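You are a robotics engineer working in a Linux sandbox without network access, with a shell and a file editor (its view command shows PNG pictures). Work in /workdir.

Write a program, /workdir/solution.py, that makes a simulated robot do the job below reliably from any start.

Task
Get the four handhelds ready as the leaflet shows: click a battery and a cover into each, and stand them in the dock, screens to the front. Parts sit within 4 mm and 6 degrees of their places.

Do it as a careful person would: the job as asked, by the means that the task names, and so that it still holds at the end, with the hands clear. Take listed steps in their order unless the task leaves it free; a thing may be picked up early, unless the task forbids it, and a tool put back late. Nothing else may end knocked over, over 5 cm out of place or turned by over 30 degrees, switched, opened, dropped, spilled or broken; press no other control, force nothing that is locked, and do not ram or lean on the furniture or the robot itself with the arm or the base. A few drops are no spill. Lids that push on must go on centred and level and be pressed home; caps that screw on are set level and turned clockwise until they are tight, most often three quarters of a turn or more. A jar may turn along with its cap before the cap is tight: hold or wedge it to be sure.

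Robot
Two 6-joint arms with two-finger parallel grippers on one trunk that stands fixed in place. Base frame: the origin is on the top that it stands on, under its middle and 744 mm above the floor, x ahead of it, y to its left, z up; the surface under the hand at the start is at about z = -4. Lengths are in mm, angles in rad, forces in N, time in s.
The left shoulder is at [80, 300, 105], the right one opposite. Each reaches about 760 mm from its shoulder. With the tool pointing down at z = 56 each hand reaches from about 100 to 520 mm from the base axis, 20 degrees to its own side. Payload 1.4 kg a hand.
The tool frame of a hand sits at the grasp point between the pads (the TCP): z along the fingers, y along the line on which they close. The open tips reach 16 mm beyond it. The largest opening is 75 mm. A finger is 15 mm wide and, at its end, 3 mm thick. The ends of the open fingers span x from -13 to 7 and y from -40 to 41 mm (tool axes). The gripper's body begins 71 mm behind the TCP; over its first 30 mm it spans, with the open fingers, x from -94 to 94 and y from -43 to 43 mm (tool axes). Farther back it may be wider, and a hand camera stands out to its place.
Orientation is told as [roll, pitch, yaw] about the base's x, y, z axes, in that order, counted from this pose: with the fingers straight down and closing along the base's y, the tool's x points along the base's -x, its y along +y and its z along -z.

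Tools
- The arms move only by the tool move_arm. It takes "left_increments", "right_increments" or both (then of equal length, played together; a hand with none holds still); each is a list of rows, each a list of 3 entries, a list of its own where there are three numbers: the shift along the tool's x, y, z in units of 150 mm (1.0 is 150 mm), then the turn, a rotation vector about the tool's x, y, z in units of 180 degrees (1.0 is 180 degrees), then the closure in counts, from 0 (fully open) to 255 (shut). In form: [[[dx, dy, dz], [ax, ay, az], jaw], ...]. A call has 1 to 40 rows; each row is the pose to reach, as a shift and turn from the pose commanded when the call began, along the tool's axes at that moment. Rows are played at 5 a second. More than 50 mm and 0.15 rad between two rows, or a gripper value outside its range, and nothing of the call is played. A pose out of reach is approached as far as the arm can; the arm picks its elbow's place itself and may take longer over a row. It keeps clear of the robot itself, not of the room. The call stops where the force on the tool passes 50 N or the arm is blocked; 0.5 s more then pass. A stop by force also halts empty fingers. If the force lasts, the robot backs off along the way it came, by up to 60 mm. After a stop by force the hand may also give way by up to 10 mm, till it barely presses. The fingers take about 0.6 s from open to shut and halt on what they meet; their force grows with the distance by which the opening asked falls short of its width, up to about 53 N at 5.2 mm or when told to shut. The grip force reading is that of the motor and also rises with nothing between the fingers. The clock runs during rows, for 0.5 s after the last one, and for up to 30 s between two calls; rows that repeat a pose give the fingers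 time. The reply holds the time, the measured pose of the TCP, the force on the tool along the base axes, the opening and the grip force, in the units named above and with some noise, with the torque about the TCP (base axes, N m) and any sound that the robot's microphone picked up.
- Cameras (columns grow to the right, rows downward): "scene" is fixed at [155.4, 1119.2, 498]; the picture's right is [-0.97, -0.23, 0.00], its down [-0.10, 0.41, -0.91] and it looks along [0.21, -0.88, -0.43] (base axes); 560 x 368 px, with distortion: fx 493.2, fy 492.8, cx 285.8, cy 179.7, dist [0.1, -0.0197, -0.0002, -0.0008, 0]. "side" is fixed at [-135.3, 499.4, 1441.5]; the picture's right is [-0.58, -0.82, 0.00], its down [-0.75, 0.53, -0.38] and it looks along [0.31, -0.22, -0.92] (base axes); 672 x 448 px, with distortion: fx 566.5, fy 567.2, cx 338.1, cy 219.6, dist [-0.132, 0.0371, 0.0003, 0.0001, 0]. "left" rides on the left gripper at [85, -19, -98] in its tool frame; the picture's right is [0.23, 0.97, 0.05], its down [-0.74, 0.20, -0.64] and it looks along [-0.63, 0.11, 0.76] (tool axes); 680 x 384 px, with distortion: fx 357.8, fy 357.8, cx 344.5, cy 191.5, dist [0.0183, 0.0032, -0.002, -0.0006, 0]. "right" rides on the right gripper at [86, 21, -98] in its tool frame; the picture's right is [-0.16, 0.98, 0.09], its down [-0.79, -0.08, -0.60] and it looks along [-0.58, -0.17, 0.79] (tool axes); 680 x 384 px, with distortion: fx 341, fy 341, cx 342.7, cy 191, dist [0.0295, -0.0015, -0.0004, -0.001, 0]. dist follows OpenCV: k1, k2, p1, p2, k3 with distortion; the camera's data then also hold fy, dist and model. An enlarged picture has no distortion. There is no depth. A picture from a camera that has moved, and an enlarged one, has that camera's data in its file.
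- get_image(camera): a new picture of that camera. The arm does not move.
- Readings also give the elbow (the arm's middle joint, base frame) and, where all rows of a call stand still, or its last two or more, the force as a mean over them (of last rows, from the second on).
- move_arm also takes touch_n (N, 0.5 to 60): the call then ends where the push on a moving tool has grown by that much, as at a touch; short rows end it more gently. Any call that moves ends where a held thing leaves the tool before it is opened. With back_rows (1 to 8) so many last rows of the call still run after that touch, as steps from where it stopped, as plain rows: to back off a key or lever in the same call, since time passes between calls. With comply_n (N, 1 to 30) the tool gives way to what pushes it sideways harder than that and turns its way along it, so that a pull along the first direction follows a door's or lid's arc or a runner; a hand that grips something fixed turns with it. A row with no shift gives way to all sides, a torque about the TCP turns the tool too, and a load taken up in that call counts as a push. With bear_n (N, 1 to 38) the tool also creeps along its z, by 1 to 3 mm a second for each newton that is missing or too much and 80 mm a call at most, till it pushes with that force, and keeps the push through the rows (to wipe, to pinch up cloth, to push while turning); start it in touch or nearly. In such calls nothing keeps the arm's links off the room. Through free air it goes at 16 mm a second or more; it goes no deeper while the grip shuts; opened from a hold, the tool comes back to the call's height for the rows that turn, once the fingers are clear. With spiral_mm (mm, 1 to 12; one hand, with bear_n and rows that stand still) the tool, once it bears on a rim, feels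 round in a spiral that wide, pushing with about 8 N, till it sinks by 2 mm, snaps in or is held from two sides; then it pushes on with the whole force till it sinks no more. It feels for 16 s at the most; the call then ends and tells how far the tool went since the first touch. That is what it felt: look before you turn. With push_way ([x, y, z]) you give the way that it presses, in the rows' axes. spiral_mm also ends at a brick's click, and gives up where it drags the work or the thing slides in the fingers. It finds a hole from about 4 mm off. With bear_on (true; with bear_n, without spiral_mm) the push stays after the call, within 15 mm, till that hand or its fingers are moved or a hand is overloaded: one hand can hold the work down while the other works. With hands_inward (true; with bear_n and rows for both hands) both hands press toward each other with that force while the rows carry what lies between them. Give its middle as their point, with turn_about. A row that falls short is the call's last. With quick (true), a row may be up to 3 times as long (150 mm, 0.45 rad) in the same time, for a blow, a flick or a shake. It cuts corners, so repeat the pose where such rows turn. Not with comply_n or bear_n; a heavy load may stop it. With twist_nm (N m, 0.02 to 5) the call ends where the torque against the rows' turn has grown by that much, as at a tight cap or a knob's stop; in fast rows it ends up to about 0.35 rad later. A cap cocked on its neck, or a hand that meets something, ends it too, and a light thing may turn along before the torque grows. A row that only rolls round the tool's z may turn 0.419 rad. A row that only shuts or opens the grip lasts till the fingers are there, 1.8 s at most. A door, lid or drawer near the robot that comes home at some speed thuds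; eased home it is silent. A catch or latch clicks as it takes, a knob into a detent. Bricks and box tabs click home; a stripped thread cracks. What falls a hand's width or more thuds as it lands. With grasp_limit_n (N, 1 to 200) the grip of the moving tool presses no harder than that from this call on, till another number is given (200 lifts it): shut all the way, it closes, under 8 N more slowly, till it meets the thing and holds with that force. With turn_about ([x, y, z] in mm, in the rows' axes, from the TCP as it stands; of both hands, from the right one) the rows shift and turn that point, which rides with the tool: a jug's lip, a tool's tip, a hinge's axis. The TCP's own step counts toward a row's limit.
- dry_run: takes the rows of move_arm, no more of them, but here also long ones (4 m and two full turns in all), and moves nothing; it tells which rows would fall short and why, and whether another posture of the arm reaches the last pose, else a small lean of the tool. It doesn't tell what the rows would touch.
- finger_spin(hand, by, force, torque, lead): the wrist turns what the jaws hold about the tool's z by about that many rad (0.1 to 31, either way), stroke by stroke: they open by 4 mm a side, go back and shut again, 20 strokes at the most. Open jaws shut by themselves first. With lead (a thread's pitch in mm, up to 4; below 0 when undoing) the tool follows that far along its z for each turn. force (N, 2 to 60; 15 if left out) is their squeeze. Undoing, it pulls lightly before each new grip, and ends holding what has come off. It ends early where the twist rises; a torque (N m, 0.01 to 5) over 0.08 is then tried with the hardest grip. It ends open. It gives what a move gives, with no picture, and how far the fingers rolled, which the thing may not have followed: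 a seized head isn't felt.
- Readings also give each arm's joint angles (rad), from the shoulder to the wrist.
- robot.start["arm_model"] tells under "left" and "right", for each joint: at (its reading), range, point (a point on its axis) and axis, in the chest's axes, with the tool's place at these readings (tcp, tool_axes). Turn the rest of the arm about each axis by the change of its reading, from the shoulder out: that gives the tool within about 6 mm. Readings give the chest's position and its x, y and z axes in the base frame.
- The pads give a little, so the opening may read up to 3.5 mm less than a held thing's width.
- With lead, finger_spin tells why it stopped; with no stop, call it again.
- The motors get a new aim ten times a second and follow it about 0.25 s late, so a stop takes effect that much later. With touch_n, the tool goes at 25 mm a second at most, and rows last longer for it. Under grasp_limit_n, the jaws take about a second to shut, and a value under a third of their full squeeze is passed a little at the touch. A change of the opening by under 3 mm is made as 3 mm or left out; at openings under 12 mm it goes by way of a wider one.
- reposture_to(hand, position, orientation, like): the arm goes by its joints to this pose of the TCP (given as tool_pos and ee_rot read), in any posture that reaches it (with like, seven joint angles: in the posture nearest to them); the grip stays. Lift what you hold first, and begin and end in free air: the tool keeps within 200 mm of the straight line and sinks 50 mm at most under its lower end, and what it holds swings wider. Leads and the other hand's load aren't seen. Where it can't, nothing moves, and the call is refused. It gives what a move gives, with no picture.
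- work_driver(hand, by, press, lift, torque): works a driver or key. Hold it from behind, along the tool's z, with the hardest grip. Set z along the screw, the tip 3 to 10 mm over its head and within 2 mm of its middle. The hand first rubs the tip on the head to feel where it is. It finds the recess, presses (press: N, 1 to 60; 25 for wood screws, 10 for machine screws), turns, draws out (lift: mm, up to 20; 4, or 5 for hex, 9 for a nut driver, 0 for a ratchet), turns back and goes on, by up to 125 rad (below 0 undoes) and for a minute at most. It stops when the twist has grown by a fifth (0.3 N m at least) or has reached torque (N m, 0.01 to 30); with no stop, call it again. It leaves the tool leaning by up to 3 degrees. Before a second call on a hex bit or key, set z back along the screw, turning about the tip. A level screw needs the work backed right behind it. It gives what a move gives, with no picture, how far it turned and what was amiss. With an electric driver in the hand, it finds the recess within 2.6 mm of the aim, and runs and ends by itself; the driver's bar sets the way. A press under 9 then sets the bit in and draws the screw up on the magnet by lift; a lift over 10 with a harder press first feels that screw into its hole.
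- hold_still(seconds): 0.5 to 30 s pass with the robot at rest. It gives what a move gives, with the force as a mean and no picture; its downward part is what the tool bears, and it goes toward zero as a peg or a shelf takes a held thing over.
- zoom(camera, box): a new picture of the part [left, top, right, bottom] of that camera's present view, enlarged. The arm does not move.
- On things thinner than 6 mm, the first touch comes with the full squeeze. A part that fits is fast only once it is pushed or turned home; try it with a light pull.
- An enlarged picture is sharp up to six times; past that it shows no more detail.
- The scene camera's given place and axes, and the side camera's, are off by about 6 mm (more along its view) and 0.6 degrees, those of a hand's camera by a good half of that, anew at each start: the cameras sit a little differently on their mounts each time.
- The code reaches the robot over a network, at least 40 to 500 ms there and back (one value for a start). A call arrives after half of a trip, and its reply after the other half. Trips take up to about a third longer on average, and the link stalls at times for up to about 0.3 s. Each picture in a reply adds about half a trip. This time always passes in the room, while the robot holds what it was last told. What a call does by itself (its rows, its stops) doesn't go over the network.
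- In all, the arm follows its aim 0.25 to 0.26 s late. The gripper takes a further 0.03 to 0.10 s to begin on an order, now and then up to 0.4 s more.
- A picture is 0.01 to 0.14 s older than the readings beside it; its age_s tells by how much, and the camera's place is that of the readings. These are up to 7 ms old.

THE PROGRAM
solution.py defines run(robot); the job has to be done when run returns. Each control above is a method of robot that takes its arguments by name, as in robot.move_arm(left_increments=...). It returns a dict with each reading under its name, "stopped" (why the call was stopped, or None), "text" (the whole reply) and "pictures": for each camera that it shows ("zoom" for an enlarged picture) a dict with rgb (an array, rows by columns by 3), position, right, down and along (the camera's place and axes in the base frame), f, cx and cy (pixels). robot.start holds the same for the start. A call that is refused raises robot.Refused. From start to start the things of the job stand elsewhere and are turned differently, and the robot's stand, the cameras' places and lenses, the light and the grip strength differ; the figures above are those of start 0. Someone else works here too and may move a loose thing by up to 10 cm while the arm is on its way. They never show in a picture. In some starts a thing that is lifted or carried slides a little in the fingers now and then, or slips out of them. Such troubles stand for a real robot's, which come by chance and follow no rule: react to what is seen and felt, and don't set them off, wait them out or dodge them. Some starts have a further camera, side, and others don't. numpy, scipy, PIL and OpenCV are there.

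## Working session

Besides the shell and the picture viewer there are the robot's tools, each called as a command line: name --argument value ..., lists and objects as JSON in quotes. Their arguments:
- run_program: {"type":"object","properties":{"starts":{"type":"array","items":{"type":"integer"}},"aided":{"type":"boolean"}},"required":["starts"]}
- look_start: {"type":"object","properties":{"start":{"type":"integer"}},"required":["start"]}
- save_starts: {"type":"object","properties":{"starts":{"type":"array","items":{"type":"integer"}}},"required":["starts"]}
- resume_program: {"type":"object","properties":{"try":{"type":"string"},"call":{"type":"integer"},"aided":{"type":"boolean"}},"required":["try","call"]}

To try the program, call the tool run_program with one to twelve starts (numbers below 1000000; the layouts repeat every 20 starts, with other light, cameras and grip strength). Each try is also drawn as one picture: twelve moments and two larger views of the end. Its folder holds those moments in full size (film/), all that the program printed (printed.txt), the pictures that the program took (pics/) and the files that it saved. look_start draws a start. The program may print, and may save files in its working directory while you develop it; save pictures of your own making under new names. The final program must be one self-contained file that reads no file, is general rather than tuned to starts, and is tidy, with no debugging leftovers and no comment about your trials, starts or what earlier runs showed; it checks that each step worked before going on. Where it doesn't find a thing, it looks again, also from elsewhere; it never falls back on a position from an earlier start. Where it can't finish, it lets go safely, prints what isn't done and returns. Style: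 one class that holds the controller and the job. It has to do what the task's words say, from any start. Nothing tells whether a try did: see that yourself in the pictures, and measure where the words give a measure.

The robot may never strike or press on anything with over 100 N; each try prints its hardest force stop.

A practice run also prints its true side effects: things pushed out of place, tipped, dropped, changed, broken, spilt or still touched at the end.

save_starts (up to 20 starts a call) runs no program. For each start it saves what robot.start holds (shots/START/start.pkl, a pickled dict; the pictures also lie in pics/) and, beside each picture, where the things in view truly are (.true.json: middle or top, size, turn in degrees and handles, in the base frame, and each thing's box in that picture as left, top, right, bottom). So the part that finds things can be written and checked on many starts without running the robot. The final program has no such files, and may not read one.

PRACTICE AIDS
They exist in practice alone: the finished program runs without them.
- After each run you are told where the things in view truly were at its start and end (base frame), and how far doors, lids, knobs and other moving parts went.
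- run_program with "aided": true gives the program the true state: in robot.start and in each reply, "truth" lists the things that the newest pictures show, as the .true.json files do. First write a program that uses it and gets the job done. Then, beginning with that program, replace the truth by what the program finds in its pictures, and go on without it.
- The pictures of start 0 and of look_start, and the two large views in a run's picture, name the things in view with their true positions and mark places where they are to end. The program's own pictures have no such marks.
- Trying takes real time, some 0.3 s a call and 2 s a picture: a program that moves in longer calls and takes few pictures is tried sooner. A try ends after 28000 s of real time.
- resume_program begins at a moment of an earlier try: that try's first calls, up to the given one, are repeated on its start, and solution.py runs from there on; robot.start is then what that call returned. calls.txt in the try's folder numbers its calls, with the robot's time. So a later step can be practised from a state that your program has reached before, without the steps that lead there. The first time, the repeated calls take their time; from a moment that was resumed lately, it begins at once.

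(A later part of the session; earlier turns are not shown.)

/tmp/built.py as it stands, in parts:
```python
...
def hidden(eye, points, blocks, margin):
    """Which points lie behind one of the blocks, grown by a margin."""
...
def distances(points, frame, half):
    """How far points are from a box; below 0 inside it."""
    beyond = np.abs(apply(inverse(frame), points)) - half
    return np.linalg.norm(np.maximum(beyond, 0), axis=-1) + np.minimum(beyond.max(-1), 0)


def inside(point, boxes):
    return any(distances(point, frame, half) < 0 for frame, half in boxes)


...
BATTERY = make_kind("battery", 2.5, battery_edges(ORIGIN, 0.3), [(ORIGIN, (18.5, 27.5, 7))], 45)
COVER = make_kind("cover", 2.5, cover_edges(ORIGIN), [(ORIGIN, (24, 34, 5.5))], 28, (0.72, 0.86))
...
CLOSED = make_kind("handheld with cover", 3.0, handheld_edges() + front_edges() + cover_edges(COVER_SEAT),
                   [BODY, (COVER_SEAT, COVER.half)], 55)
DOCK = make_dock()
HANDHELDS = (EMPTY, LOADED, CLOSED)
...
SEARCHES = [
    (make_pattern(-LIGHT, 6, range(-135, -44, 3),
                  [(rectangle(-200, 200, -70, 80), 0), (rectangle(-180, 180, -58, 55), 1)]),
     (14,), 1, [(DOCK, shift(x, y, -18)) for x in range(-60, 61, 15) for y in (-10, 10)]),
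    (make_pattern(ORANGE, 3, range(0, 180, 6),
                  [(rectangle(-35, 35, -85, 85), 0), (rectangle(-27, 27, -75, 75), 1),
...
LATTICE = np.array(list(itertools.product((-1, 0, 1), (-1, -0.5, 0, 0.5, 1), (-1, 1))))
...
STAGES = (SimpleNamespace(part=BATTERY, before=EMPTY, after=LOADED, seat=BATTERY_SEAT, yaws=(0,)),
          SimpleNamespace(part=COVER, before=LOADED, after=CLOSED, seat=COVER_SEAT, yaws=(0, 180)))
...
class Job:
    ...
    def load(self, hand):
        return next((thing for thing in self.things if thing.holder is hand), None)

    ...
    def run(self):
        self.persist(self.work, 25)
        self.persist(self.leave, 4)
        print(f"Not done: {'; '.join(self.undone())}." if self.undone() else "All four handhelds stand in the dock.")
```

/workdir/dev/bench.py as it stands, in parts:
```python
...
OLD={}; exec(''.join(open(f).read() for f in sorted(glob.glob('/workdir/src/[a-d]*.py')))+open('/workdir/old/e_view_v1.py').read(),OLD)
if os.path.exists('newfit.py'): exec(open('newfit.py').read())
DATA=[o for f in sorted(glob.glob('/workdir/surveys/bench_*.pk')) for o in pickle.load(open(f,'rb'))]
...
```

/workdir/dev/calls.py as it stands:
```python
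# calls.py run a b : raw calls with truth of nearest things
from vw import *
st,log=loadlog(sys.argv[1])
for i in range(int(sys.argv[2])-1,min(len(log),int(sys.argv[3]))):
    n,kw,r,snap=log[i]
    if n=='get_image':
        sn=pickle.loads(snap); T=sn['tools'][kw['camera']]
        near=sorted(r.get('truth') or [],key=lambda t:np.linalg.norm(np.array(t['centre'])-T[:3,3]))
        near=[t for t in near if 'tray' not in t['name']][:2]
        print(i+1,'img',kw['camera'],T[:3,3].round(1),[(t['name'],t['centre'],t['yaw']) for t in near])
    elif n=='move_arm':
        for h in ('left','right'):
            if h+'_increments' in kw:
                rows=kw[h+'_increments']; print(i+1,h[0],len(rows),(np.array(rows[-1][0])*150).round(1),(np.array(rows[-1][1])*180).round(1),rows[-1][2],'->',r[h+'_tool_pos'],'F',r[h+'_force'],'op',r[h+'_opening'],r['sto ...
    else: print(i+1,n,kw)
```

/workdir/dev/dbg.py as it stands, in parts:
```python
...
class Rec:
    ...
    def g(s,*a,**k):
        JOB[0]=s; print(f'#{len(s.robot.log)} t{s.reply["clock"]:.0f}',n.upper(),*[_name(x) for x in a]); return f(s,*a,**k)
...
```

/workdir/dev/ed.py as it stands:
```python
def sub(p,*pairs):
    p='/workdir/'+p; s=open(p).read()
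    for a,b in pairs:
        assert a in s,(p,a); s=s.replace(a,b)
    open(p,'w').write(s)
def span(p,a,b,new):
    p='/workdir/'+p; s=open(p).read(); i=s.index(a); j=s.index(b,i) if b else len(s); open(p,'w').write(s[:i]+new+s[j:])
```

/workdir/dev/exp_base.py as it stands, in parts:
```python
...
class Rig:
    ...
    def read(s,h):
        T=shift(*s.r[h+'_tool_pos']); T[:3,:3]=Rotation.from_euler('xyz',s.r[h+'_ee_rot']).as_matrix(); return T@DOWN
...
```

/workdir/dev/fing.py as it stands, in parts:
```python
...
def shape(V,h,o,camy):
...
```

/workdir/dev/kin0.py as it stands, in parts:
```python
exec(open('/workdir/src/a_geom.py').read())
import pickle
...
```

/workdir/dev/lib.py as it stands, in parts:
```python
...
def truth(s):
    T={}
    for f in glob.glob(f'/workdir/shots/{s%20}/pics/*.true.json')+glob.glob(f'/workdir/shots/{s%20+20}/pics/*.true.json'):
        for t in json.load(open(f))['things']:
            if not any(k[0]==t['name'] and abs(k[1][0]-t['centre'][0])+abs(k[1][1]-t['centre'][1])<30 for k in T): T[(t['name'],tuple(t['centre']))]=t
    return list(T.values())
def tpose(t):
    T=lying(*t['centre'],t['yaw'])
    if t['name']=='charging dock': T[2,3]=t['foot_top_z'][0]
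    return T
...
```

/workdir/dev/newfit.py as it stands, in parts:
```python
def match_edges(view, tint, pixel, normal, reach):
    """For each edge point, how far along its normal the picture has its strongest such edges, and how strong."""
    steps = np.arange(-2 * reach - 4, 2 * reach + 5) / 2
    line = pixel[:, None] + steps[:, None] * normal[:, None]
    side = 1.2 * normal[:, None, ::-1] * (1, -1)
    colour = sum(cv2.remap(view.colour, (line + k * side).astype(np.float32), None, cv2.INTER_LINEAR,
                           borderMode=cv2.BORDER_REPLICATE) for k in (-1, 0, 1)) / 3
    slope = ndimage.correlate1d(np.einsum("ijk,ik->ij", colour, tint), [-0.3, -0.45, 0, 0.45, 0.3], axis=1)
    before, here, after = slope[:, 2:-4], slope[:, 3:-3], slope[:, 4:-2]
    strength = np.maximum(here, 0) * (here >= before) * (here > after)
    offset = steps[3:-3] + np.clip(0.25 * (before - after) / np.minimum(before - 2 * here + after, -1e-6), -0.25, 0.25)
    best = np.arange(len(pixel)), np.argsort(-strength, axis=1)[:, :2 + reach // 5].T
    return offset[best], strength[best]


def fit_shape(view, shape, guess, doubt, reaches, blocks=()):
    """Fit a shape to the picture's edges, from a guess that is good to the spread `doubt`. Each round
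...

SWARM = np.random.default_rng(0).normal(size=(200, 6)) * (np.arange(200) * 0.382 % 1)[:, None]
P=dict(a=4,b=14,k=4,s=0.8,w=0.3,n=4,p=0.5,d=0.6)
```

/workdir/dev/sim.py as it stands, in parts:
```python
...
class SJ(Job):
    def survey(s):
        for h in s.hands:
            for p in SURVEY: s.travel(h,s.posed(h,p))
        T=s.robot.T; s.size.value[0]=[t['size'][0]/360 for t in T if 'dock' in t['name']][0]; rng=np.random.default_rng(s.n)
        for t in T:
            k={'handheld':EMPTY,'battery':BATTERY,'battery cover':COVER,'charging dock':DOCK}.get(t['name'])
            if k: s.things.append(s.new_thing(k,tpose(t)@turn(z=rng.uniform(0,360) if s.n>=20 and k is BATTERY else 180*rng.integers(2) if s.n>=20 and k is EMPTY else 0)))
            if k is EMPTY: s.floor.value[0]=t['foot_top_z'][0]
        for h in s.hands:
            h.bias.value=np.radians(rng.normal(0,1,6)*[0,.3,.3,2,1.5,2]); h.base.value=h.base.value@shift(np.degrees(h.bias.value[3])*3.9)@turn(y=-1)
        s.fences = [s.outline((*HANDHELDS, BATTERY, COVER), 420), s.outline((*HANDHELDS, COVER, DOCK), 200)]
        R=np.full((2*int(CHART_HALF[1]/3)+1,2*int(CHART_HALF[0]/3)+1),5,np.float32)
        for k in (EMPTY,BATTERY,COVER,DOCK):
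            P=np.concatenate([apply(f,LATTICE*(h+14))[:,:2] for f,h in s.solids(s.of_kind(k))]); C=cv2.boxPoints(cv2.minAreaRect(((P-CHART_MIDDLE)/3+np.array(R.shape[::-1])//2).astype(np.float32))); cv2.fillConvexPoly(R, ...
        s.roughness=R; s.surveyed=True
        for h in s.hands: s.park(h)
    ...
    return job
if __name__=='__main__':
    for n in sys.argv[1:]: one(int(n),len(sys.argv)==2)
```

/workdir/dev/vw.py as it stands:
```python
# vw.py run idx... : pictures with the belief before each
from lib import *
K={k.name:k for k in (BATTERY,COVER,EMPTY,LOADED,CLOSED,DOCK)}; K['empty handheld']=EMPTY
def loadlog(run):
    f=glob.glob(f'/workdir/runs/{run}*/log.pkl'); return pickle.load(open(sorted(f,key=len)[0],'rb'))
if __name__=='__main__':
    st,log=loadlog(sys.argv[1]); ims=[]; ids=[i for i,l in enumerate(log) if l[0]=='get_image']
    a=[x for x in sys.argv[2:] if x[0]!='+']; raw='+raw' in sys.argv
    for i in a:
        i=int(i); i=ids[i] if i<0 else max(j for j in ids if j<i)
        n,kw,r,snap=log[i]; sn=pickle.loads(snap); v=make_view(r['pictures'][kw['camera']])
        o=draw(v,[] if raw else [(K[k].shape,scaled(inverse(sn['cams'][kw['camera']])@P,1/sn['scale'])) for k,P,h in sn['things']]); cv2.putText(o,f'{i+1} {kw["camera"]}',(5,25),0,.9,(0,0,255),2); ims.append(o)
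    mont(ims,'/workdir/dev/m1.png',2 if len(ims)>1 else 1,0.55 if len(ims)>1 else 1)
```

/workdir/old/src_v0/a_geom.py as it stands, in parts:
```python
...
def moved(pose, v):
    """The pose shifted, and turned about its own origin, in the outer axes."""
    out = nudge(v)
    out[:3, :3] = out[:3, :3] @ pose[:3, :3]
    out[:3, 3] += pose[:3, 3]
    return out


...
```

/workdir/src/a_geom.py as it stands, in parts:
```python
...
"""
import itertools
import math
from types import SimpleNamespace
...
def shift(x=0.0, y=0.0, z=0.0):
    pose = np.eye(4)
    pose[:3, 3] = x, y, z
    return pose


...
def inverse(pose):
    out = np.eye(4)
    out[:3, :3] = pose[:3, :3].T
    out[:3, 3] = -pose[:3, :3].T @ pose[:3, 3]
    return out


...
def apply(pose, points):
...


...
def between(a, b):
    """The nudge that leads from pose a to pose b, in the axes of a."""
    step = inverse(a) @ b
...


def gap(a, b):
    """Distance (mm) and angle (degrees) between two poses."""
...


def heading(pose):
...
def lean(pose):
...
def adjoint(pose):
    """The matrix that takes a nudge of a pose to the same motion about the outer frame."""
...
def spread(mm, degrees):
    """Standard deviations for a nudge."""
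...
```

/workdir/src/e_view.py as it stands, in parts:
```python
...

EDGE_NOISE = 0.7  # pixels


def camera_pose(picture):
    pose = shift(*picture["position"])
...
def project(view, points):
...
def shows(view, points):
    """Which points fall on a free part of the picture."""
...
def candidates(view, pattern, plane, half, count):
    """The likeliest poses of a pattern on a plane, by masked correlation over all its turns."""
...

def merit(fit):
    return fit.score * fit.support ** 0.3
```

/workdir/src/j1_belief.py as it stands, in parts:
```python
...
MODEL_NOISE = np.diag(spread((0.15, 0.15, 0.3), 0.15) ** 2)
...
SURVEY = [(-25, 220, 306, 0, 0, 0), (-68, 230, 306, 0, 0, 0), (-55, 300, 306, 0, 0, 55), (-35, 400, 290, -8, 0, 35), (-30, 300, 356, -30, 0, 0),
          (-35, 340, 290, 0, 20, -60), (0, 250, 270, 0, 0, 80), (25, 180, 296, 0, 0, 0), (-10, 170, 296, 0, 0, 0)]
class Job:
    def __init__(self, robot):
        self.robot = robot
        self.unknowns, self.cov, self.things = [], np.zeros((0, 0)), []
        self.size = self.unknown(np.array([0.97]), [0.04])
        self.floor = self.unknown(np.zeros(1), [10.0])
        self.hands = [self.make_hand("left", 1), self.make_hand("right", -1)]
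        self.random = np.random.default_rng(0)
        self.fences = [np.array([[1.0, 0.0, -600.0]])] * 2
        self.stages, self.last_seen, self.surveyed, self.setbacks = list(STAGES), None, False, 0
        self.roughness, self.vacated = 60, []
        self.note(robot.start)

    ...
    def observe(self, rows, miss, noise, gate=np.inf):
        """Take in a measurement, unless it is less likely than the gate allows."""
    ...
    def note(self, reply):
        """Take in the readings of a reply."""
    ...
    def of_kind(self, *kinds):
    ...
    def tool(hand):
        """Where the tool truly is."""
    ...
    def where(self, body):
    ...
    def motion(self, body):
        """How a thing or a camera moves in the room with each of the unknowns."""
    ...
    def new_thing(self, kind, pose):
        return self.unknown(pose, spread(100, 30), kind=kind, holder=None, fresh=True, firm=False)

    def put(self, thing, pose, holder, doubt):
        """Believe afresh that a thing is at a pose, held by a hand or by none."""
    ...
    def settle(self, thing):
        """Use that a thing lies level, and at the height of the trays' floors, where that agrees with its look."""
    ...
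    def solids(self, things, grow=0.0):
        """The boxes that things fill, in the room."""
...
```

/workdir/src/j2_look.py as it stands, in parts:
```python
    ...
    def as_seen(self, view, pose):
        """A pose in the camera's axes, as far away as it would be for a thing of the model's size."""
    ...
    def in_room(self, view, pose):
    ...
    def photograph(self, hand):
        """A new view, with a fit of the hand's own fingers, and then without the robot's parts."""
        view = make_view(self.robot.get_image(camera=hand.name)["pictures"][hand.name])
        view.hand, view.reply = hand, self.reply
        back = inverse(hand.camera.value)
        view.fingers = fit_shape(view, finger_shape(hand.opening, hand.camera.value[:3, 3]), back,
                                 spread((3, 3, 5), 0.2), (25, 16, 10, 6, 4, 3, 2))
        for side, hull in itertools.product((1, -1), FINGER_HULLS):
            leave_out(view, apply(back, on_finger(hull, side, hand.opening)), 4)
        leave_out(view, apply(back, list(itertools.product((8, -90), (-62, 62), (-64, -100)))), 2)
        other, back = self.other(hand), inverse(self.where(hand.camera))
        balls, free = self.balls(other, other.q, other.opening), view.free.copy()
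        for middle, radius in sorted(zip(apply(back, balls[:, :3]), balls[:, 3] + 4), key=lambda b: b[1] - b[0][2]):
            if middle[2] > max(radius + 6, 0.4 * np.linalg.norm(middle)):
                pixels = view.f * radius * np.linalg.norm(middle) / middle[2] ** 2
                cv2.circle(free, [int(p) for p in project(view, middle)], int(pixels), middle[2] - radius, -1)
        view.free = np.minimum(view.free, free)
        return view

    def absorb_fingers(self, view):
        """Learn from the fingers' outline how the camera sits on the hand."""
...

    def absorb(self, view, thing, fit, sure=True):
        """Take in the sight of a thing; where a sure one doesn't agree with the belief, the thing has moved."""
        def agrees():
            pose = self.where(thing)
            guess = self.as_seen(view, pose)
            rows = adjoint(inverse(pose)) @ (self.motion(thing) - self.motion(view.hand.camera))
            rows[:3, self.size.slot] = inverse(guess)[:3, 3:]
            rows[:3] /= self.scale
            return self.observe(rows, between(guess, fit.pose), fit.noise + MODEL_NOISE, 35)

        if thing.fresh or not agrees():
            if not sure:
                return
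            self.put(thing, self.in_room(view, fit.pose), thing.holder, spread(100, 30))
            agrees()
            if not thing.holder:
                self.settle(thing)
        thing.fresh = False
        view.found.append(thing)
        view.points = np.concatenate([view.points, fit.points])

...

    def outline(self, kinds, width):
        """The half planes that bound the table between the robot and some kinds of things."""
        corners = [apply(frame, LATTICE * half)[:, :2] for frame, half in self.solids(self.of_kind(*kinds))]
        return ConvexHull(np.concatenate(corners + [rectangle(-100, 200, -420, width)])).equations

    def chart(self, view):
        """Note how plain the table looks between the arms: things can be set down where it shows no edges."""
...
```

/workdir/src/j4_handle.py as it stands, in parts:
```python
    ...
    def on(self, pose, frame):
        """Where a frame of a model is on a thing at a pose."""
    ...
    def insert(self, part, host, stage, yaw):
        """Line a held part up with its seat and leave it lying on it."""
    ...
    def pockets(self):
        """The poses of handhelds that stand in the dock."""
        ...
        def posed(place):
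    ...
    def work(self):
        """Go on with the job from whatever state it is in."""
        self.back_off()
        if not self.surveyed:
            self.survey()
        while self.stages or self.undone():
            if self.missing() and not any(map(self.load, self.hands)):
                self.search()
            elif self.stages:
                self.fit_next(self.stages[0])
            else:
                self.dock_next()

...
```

```bash
cd /workdir/dev && export OMP_NUM_THREADS=1 OPENBLAS_NUM_THREADS=1 && python - <<'EOF'
from vw import *
j=json.load(open(glob.glob('/workdir/shots/13/pics/*scene*.true.json')[0])); print([k for k in j]); print([t for t in truth(13) if 'dock' in t['name']])
st,log=loadlog('017_start13')
for i in (305,307,309,312,313,371,373,376,377,482,483):
    n,kw,r,sn=log[i-1]
    if n=='get_image': print(i,kw['camera'],[{k:t[k] for k in t if k not in('box','name')} for t in r['truth'] if t['name']=='handheld' and t['centre'][2]>50][:1])
EOF
python calls.py 017_start13 300 313 | cut -c1-150;  python vw.py 017_start13 299 309 312 313
```

```text
['time_s', 'things']
[{'name': 'charging dock', 'centre': [424.0, 186.0, 26.0], 'size': [354.0, 98.0, 61.0], 'yaw': -82.0, 'tilt': 0, 'foot_top_z': [-5.0, 56.0], 'box': [239, 255, 374, 379]}]
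305 right [{'centre': [434.0, 228.0, 133.0], 'size': [53.0, 147.0, 22.0], 'yaw': 99.0, 'tilt': 100, 'foot_top_z': [58.0, 207.0]}]
307 right [{'centre': [430.0, 228.0, 112.0], 'size': [53.0, 147.0, 22.0], 'yaw': 99.0, 'tilt': 100, 'foot_top_z': [38.0, 187.0]}]
309 right [{'centre': [427.0, 228.0, 94.0], 'size': [53.0, 147.0, 22.0], 'yaw': 99.0, 'tilt': 100, 'foot_top_z': [20.0, 169.0]}]
312 right [{'centre': [430.0, 228.0, 94.0], 'size': [53.0, 147.0, 22.0], 'yaw': 98.0, 'tilt': 103, 'foot_top_z': [20.0, 168.0]}]
313 left [{'centre': [430.0, 228.0, 94.0], 'size': [53.0, 147.0, 22.0], 'yaw': 98.0, 'tilt': 103, 'foot_top_z': [20.0, 168.0]}]
371 right [{'centre': [418.0, 311.0, 113.0], 'size': [53.0, 147.0, 22.0], 'yaw': 99.0, 'tilt': 100, 'foot_top_z': [38.0, 187.0]}]
373 right [{'centre': [414.0, 310.0, 94.0], 'size': [53.0, 147.0, 22.0], 'yaw': 99.0, 'tilt': 100, 'foot_top_z': [20.0, 169.0]}]
376 right [{'centre': [418.0, 311.0, 94.0], 'size': [53.0, 147.0, 22.0], 'yaw': 98.0, 'tilt': 103, 'foot_top_z': [20.0, 168.0]}]
377 left [{'centre': [418.0, 311.0, 94.0], 'size': [53.0, 147.0, 22.0], 'yaw': 98.0, 'tilt': 103, 'foot_top_z': [20.0, 168.0]}]
300 img right [385.4  92.5 223.9] [('handheld', [432.0, 230.0, 134.0], 99.0), ('battery', [442.0, 232.0, 132.0], 99.0)]
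301 l 1 [-0.4 -1.7  0.8] [ 0.3 -0.5  0.2] 255 -> [436.3, 229.3, 172.7] F [-1.5, 0.1, -0.1] op 52.8  
302 img right [385.2  92.6 224. ] [('handheld', [433.0, 230.0, 134.0], 99.0), ('battery', [443.0, 231.0, 132.0], 99.0)]
303 l 1 [-0.4 -1.   0.4] [ 0.2 -0.5  0.1] 255 -> [437.5, 228.3, 171.1] F [1.8, -1.0, -0.7] op 52.8  
304 l 1 [-0.6  0.2 -1.5] [0.1 0.1 0. ] 255 -> [437.4, 228.2, 172.2] F [2.5, -0.2, 0.6] op 52.8  
305 img right [385.2  92.6 224. ] [('handheld', [434.0, 228.0, 133.0], 99.0), ('battery', [444.0, 230.0, 131.0], 99.0)]
306 l 5 [17.7 -0.9 11.7] [-0.   0.1  0.1] 255 -> [433.6, 227.3, 151.7] F [3.6, -0.9, -0.5] op 52.8  
307 img right [385.2  92.5 224. ] [('handheld', [430.0, 228.0, 112.0], 99.0), ('battery', [440.0, 229.0, 110.0], 99.0)]
308 l 5 [18.4 -1.2 12.6] [-0.1  0.  -0.1] 255 -> [430.6, 227.0, 133.0] F [1.3, 0.3, 5.2] op 52.8  
309 img right [385.2  92.5 224. ] [('handheld', [427.0, 228.0, 94.0], 99.0), ('battery', [438.0, 229.0, 93.0], 99.0)]
310 l 2 [0. 0. 0.] [0. 0. 0.] 27 -> [432.9, 226.3, 134.2] F [-1.5, 1.1, 0.1] op 66.8  
311 l 5 [ -0.7   0.6 -55.3] [ 0.1 -0.  -0.1] 27 -> [396.3, 219.3, 172.7] F [0.7, -0.1, -1.4] op 66.8  
312 img right [385.2  92.5 224. ] [('handheld', [430.0, 228.0, 94.0], 98.0), ('battery', [440.0, 230.0, 92.0], 99.0)]
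313 img left [382.2 212.2 171. ] [('handheld', [430.0, 228.0, 94.0], 98.0), ('battery', [440.0, 230.0, 92.0], 99.0)]
```

View /workdir/dev/m1.png

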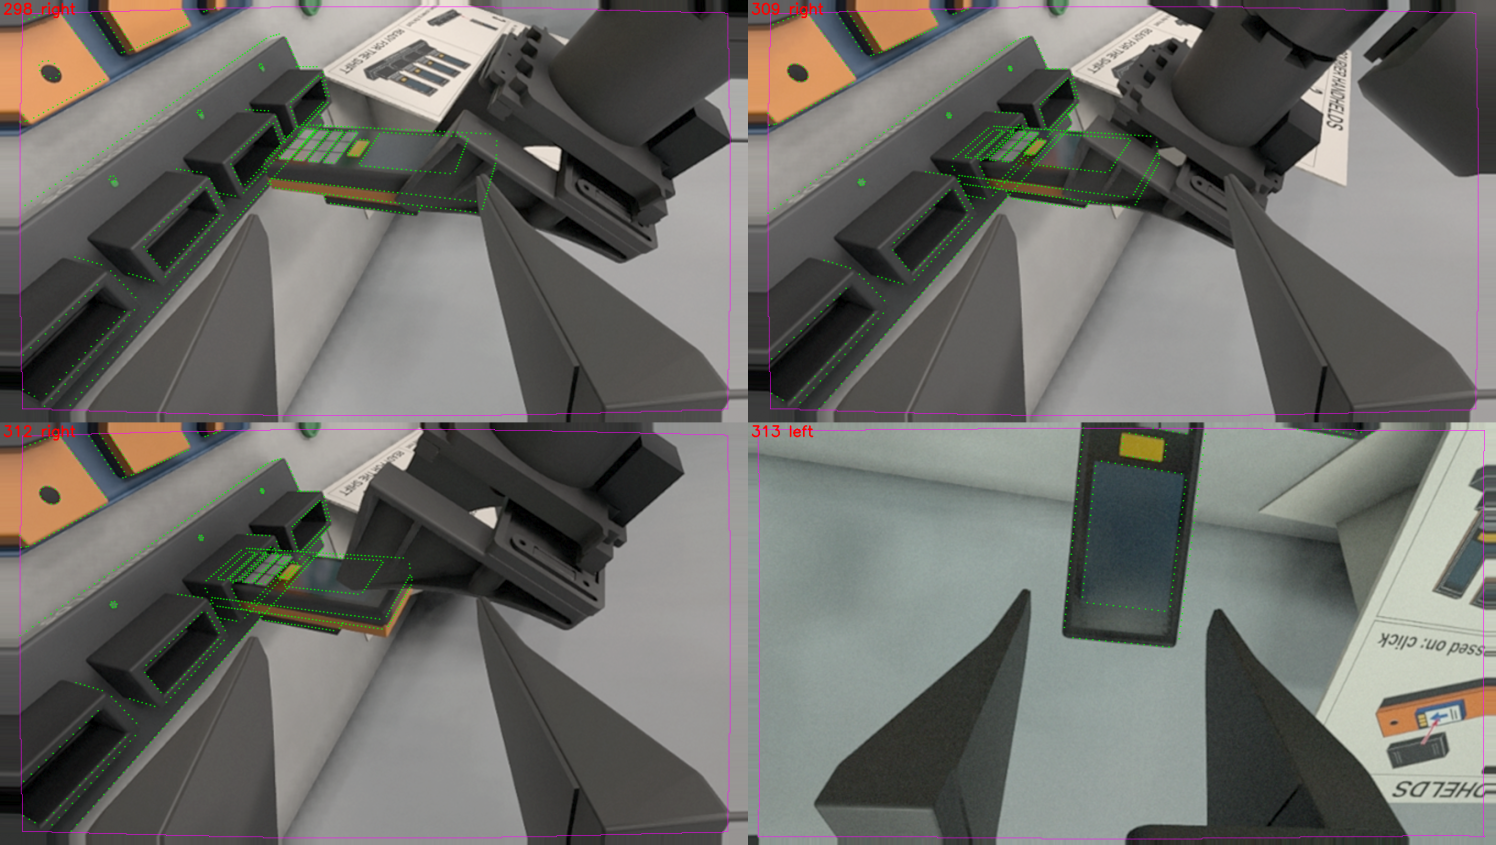

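```bash
cd /workdir/dev && export OMP_NUM_THREADS=1 OPENBLAS_NUM_THREADS=1 && cp -r ../src ../old/src_0600 && cat > /tmp/p4.py <<'EOF'
from ed import *
import os
n=open('newfit.py').read(); n=n[:n.index('SWARM = np')]
for a,b in (("P['a']","10"),("P['b']","14"),("P['k']","4"),("P['s']","1.3"),("P['w']","0.3"),("P['n']","4"),("P['p']","0.5"),("P['d']","0.6")): n=n.replace(a,b)
span('src/e_view.py','def match_edges','def merit',n); os.rename('newfit.py','../old/newfit.py')
sub('src/e_view.py',("EDGE_NOISE = 0.7  # pixels\n","""EDGE_NOISE = 0.7  # pixels
NEAR, WIDE, FAR = (4, 2, 2), (16, 8, 3, 2, 2), (24, 16, 8, 3, 2, 2)  # the reaches of a fit's rounds
SWARM = np.random.default_rng(0).normal(size=(100, 6)) * (np.arange(100) * 0.382 % 1)[:, None]
"""))
span('src/j1_belief.py','NEAR = ','PLAY =','')
sub('src/j2_look.py',("(25, 16, 10, 6, 4, 3, 2))","FAR)"))
span('src/j2_look.py','    def absorb(self','    def outline(self','''    def absorb(self, view, thing, fit, sure):
        """Take in the sight of a thing; where a sure one doesn't agree with the belief, the thing has moved."""
        def agrees():
            pose = self.where(thing)
            guess = self.as_seen(view, pose)
            rows = adjoint(inverse(pose)) @ (self.motion(thing) - self.motion(view.hand.camera))
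            rows[:3, self.size.slot] = inverse(guess)[:3, 3:]
            rows[:3] /= self.scale
            return self.observe(rows, between(guess, fit.pose), fit.noise + MODEL_NOISE, 35)

        if thing.fresh or not agrees():
            if not sure:
                return
            self.put(thing, self.in_room(view, fit.pose), thing.holder, spread(100, 30))
            agrees()
            if not thing.holder:
                self.settle(thing)
        thing.fresh, thing.sightings = False, thing.sightings + 1
        view.found.append(thing)
        view.points = np.concatenate([view.points, fit.points])

    def convincing(self, view, kind, fit):
        """Whether a fit proves a thing at a new place: it is good and sharp, hides no edges that have been
        found, and has the thing rest on the table or on other things."""
        if fit.score < kind.scores[1] or fit.support < kind.support or (np.diag(fit.noise) > spread(2.5, 2.5) ** 2).any():
            return False
        if hidden(np.zeros(3), view.points, [(fit.pose @ frame, half) for frame, half in kind.shape.blocks], -2).sum() > 10:
            return False
        pose, leeway = self.in_room(view, fit.pose), 8 if self.calibrated else 35
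        body = np.concatenate([apply(self.on(pose, frame), LATTICE * half * self.scale) for frame, half in kind.solids])
        height = body[:, 2].min() - self.floor.value[0] + 2
        borne = any(distances(body, frame, half).min() < 5 for frame, half in self.solids(
            thing for thing in self.things if thing.kind is not kind or thing in view.found))
        return -leeway < height and (height < leeway or borne) and (
            kind is DOCK or not inside(pose[:3, 3], self.solids(self.of_kind(DOCK), 2)))

    def track(self, view):
        """Measure the known things in a view, from the top down, and list those that should show but don't."""
        view.found, view.missed, view.points = [], [], np.zeros((0, 3))
        for thing in sorted(self.things, key=lambda thing: -self.where(thing)[2, 3]):
            guess, kind = self.as_seen(view, self.where(thing)), thing.kind
            if shows(view, apply(guess, kind.shape.point)).mean() < 0.15:
                continue
            screens = self.screens(view, [other for other in self.things if other not in [thing, *view.missed]])
            near = fit = fit_shape(view, kind.shape, guess, spread(8, 4), NEAR, screens)
            if fit.score < 0.9:
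                fit = max(near, fit_shape(view, kind.shape, guess, spread(8, 4), FAR, screens), key=merit)
            score = 0 if explained(view, fit) else (fit.support - 5) / fit.amount
            if score > kind.scores[0] - 0.1:
                loose = thing.holder or thing.fresh
                self.absorb(view, thing, fit, score > kind.scores[0] if loose else self.convincing(view, kind, fit))
            if thing not in view.found and not thing.holder and near.amount > kind.support and min(score, near.score) < 0.5:
                view.missed.append(thing)
        return view

    def look(self, hand):
        return self.track(self.photograph(hand))

    def scan(self, view):
        """Search a view for things that are new or not where they were."""
        for thing in view.missed:
            self.forget(thing)
        sought = [DOCK, *(stage.part for stage in self.stages)]
        sought += [self.stages[0].before, self.stages[0].after] if self.stages else [CLOSED]
        for pattern, heights, count, options in SEARCHES[any(thing.kind is DOCK for thing in view.found):]:
            options = [(kind, pose) for kind, pose in options if kind in sought]
            for height in heights if options else ():
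                plane = shift(*self.tool(view.hand)[:2, 3], self.floor.value[0] + height * self.scale)
                for spot in candidates(view, pattern, self.as_seen(view, plane), (300, 300), count):
                    self.examine(view, [(kind, spot @ pose) for kind, pose in options])
        for pocket in () if self.stages else self.pockets():
            self.examine(view, [(CLOSED, self.as_seen(view, pocket))])

    def examine(self, view, guesses):
        """Believe in the best of some guesses if it convinces, and no longer in the things whose place it takes."""
        screens = self.screens(view, [thing for thing in self.things if thing.holder or thing in view.found])
        kind, fit = max(((kind, fit_shape(view, kind.shape, guess, spread(12, (4, 4, 8)), WIDE, screens))
                         for kind, guess in guesses), key=lambda option: merit(option[1]))
        if 0.45 < fit.score < 0.9:
            fit = max(fit, fit_shape(view, kind.shape, fit.pose, spread(10, 10), FAR, screens), key=merit)
        if not explained(view, fit) and self.convincing(view, kind, fit):
            thing = self.new_thing(kind, self.in_room(view, fit.pose))
            for old in self.things:
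                if not old.holder and old not in view.found and (
                        old.kind is DOCK if kind is DOCK else inside(old.value[:3, 3], self.solids([thing], 3))):
                    self.forget(old)
            self.things.append(thing)
            self.absorb(view, thing, fit, True)

    def forget(self, thing):
        self.last_seen = self.where(thing)[:3, 3]
        self.things = [other for other in self.things if other is not thing]

    def survey(self):
        """Look over the table with both hands. A first pass through the pictures learns the arms' errors,
        and a second one, which starts from these, the things' places."""
        count, prior, views = len(self.unknowns), self.cov.copy(), []
        for hand, posture in itertools.product(self.hands, SURVEY):
            with contextlib.suppress(RuntimeError):
                self.travel(hand, self.posed(hand, posture))
            views.append(self.photograph(hand))
        for self.calibrated in (False, True):
            self.unknowns, self.cov, self.things = self.unknowns[:count], prior.copy(), []
            for view in views:
                self.note(view.reply)
                self.absorb_fingers(view)
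                self.scan(self.track(view))
        for view in views:
            self.note(view.reply)
            self.chart(view)
        for kinds in (HANDHELDS, [BATTERY], [COVER]):
            for thing in sorted(self.of_kind(*kinds), key=lambda thing: -thing.sightings)[4:]:
                self.forget(thing)
        self.last_seen = None
        self.fences = [self.outline((*HANDHELDS, BATTERY, COVER), 420), self.outline((*HANDHELDS, COVER, DOCK), 200)]

''')
s=open('/workdir/src/e_view.py').read()+'''

def explained(view, fit):
    """Whether a fit has found little but the edges of the things that have been found before."""
    return fit.support < 5 or (cdist(project(view, fit.points), project(view, view.points)) < 4).any(1).sum() >= 0.6 * len(fit.points)
'''
open('/workdir/src/e_view.py','w').write(s)
sub('src/a_geom.py',("import itertools\n","import contextlib\nimport itertools\n"))
sub('src/j1_belief.py',("fresh=True, firm=False)","fresh=True, firm=False, sightings=0)"),
 ("        self.stages, self.last_seen, self.surveyed, self.setbacks = list(STAGES), None, False, 0\n","        self.stages, self.last_seen, self.calibrated = list(STAGES), None, False\n        self.attempt, self.failures = (None, None), []\n"))
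sub('src/j4_handle.py',("if not self.surveyed:","if not self.calibrated:"))
sub('dev/sim.py',("s.surveyed=True","s.calibrated=True"))
EOF
python - <<'EOF'
import sys; sys.path.insert(0,'/workdir/dev'); exec(open('/tmp/p4.py').read())
EOF
cat > sv.py <<'EOF'
# sv.py name.. : survey from logged pictures
from lib import *
class R:
    class Refused(Exception): pass
    def __init__(s,st,log): s.start=st; s.L=log; s.k=0; s.log=[]
    def get_image(s,camera): s.k+=1; s.log=[0]*s.k; return s.L[s.k-1][2]
class J(Job):
    def travel(s,h,g):
        r=s.robot
        while r.L[r.k][0]!='get_image':
            if 'left_tool_pos' in r.L[r.k][2]: s.note(r.L[r.k][2])
            r.k+=1
def nm(job,t): return t.kind.name[:1]+t.kind.name[13:14]+t.kind.name[-7:-4]+str(job.where(t)[:3,3].round().astype(int).tolist())
def verbose():
    _s=Job.scan
    def scan(s,v):
        f=list(v.found); t0=time.time(); _s(s,v); print(v.hand.name[0],len(f),'missed',*[nm(s,t) for t in v.missed],'new',*[nm(s,t) for t in v.found if t not in f],'%.1fs'%(time.time()-t0))
    Job.scan=scan
def report(job,n):
    T=truth(n); E=[]; ghosts=[]
    for t in job.things:
        c=[x for x in T if x['name']=={BATTERY.name:'battery',COVER.name:'battery cover',DOCK.name:'charging dock'}.get(t.kind.name,'handheld')]
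        x=min(c,key=lambda x:gap(tpose(x),t.value)[0]); d=t.value[:3,3]-tpose(x)[:3,3]; a=(heading(t.value)-x['yaw']+90)%(180 if t.kind is COVER else 360)-90
        if np.linalg.norm(d)<25: E.append(np.r_[d,a,lean(t.value)])
        else: ghosts.append(nm(job,t))
    E=np.array(E); return f'n {len(E)} ghosts {ghosts} mean {E.mean(0).round(1)} dev {np.abs(E-E.mean(0)).max(0).round(1)} scale {job.scale:.3f}/{[t["size"][0]/360 for t in T if "dock" in t["name"]][0]:.3f} sight {sorted(t.sightings for t in job.things)}'
if __name__=='__main__':
    if '+v' in sys.argv: verbose()
    for a in sys.argv[1:]:
        if a[0]=='+': continue
        st,log=pickle.load(open(f'/workdir/surveys/{a}.pkl','rb')); job=J(R(st,log)); t0=time.time(); job.survey()
        print(a,'%.0fs'%(time.time()-t0),report(job,int(a.split('start')[1])))
EOF
python sv.py 017_start6 +v > /tmp/a.txt & python sv.py 017_start1 > /tmp/b.txt; wait; cat /tmp/a.txt /tmp/b.txt
```

```text
l 0 missed new hobat[206, 202, 14] hobat[201, 33, 14] hobat[203, 118, 14] bbat[284, 334, 10] bbat[283, 414, 10] 4.8s
l 3 missed new hobat[198, -52, 19] 4.6s
l 5 missed new 4.8s
l 0 missed new d[397, 52, 2] 4.5s
l 1 missed new 3.3s
l 3 missed new 3.7s
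l 3 missed new bbat[179, 350, 17] 3.9s
l 3 missed new bbat[186, 416, 15] 3.8s
l 7 missed new 3.6s
r 1 missed hobat[200, -55, 18] new hobat[200, -53, 19] hobat[200, 31, 18] cc[201, -184, 13] cc[302, -175, 13] cc[309, -249, 13] 4.0s
r 7 missed new 3.8s
r 7 missed new 3.8s
r 2 missed new 3.5s
r 1 missed new 3.2s
r 4 missed new 3.7s
r 1 missed new cc[203, -260, 13] 4.5s
r 3 missed new 4.4s
r 4 missed new 4.0s
l 0 missed new hobat[198, 201, 21] hobat[197, 117, 21] hobat[196, 33, 21] bbat[274, 334, 17] bbat[272, 414, 17] 5.2s
l 3 missed new hobat[198, -51, 21] 5.2s
l 5 missed new 5.0s
l 0 missed new d[400, 51, 3] 4.7s
l 1 missed new 3.6s
l 3 missed new 4.0s
l 3 missed new bbat[186, 348, 17] 4.3s
l 3 missed new bbat[193, 415, 16] 4.1s
l 7 missed new 3.8s
r 3 missed new cc[203, -186, 14] cc[304, -178, 15] cc[311, -251, 15] 4.0s
r 7 missed new 3.8s
r 7 missed new 3.6s
r 2 missed new 3.2s
r 1 missed new 3.1s
r 4 missed new 3.5s
r 1 missed new cc[207, -261, 15] 4.4s
r 3 missed new 4.2s
r 4 missed new 4.1s
017_start6 149s n 13 ghosts [] mean [-9.6 -2.4  7.1 -0.2  0.1] dev [1.4 1.  0.3 0.4 0.1] scale 0.993/0.994 sight [2, 3, 3, 4, 5, 5, 6, 6, 6, 6, 7, 7, 10]
017_start1 159s n 13 ghosts [] mean [-11.5  -2.6   6.4  -0.2   0.2] dev [1.2 0.8 1.2 0.6 1.4] scale 0.921/0.922 sight [2, 2, 5, 5, 5, 6, 6, 7, 7, 8, 9, 9, 9]
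```

```bash
cd /workdir/dev && export OMP_NUM_THREADS=1 OPENBLAS_NUM_THREADS=1 && cat > /tmp/pr.py <<'EOF'
import sys; sys.path.insert(0,'/workdir/dev')
from sv import *
import cProfile,pstats,lib
st,log=pickle.load(open('/workdir/surveys/017_start15.pkl','rb')); job=J(R(st,log))
REC=[]
_e=Job.examine
def ex(s,v,g):
    sc=s.screens(v,[t for t in s.things if t.holder or t in v.found])
    q=[max(fit_shape(v,k.shape,p,spread(12,(4,4,8)),r,sc).score for k,p in g) for r in ((14,),)]
    n=len(v.found); t0=time.time(); _e(s,v,g); REC.append((g[0][0].name,len(v.found)>n,time.time()-t0,*q))
Job.examine=ex
cProfile.run('job.survey()','/tmp/prof'); pstats.Stats('/tmp/prof').sort_stats('cumtime').print_stats(12)
for k in set(r[0] for r in REC):
    A=np.array([r[1:] for r in REC if r[0]==k]); print(k,len(A),'time %.0f'%A[:,1].sum(),'accepted',np.sort(A[A[:,0]>0,2]),'rest',np.percentile(A[A[:,0]==0,2],[25,50,75,90]))
print(report(job,15))
EOF
python /tmp/pr.py | cut -c1-170 | grep -v "^$" | tail -20
```

```text
   Ordered by: cumulative time
   List reduced from 324 to 12 due to restriction <12>
   ncalls  tottime  percall  cumtime  percall filename:lineno(function)
        1    0.000    0.000  164.030  164.030 {built-in method builtins.exec}
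        1    0.004    0.004  164.030  164.030 <string>:1(<module>)
        1    0.001    0.001  164.026  164.026 /tmp/built.py:927(survey)
       36    0.052    0.001  159.339    4.426 /tmp/built.py:892(scan)
      190    2.334    0.012  116.876    0.615 /tmp/built.py:549(candidates)
    33922    0.040    0.000  112.283    0.003 /tmp/built.py:557(<genexpr>)
    29076  112.244    0.004  112.244    0.004 {filter2D}
     3319   11.987    0.004   44.859    0.014 /tmp/built.py:605(fit_shape)
     1090    0.029    0.000   42.367    0.039 /tmp/pr.py:7(ex)
15440/8452    0.011    0.000   37.309    0.004 {built-in method builtins.max}
     1090    0.019    0.000   31.044    0.028 /tmp/built.py:907(examine)
     2570    0.007    0.000   26.251    0.010 /tmp/built.py:910(<genexpr>)
cover 576 time 11 accepted [0.86 0.87 0.94 0.95 0.98 0.99 1.   1.  ] rest [0.2  0.36 0.6  0.92]
battery 412 time 8 accepted [0.78 0.8  0.89 0.9  0.9  0.91 0.92 0.94] rest [0.   0.12 0.22 0.3 ]
dock 6 time 4 accepted [0.61 0.69] rest [0.15 0.15 0.15 0.15]
handheld without battery 96 time 8 accepted [0.76 0.77 0.85 0.86 0.87 0.88 0.94 0.95] rest [0.17 0.27 0.63 0.97]
n 13 ghosts [] mean [ 3.9 -4.4  4.1 -0.3  0.1] dev [2.7 1.7 0.5 0.5 0.2] scale 0.942/0.944 sight [2, 3, 3, 5, 5, 5, 7, 7, 7, 7, 7, 8, 14]
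```

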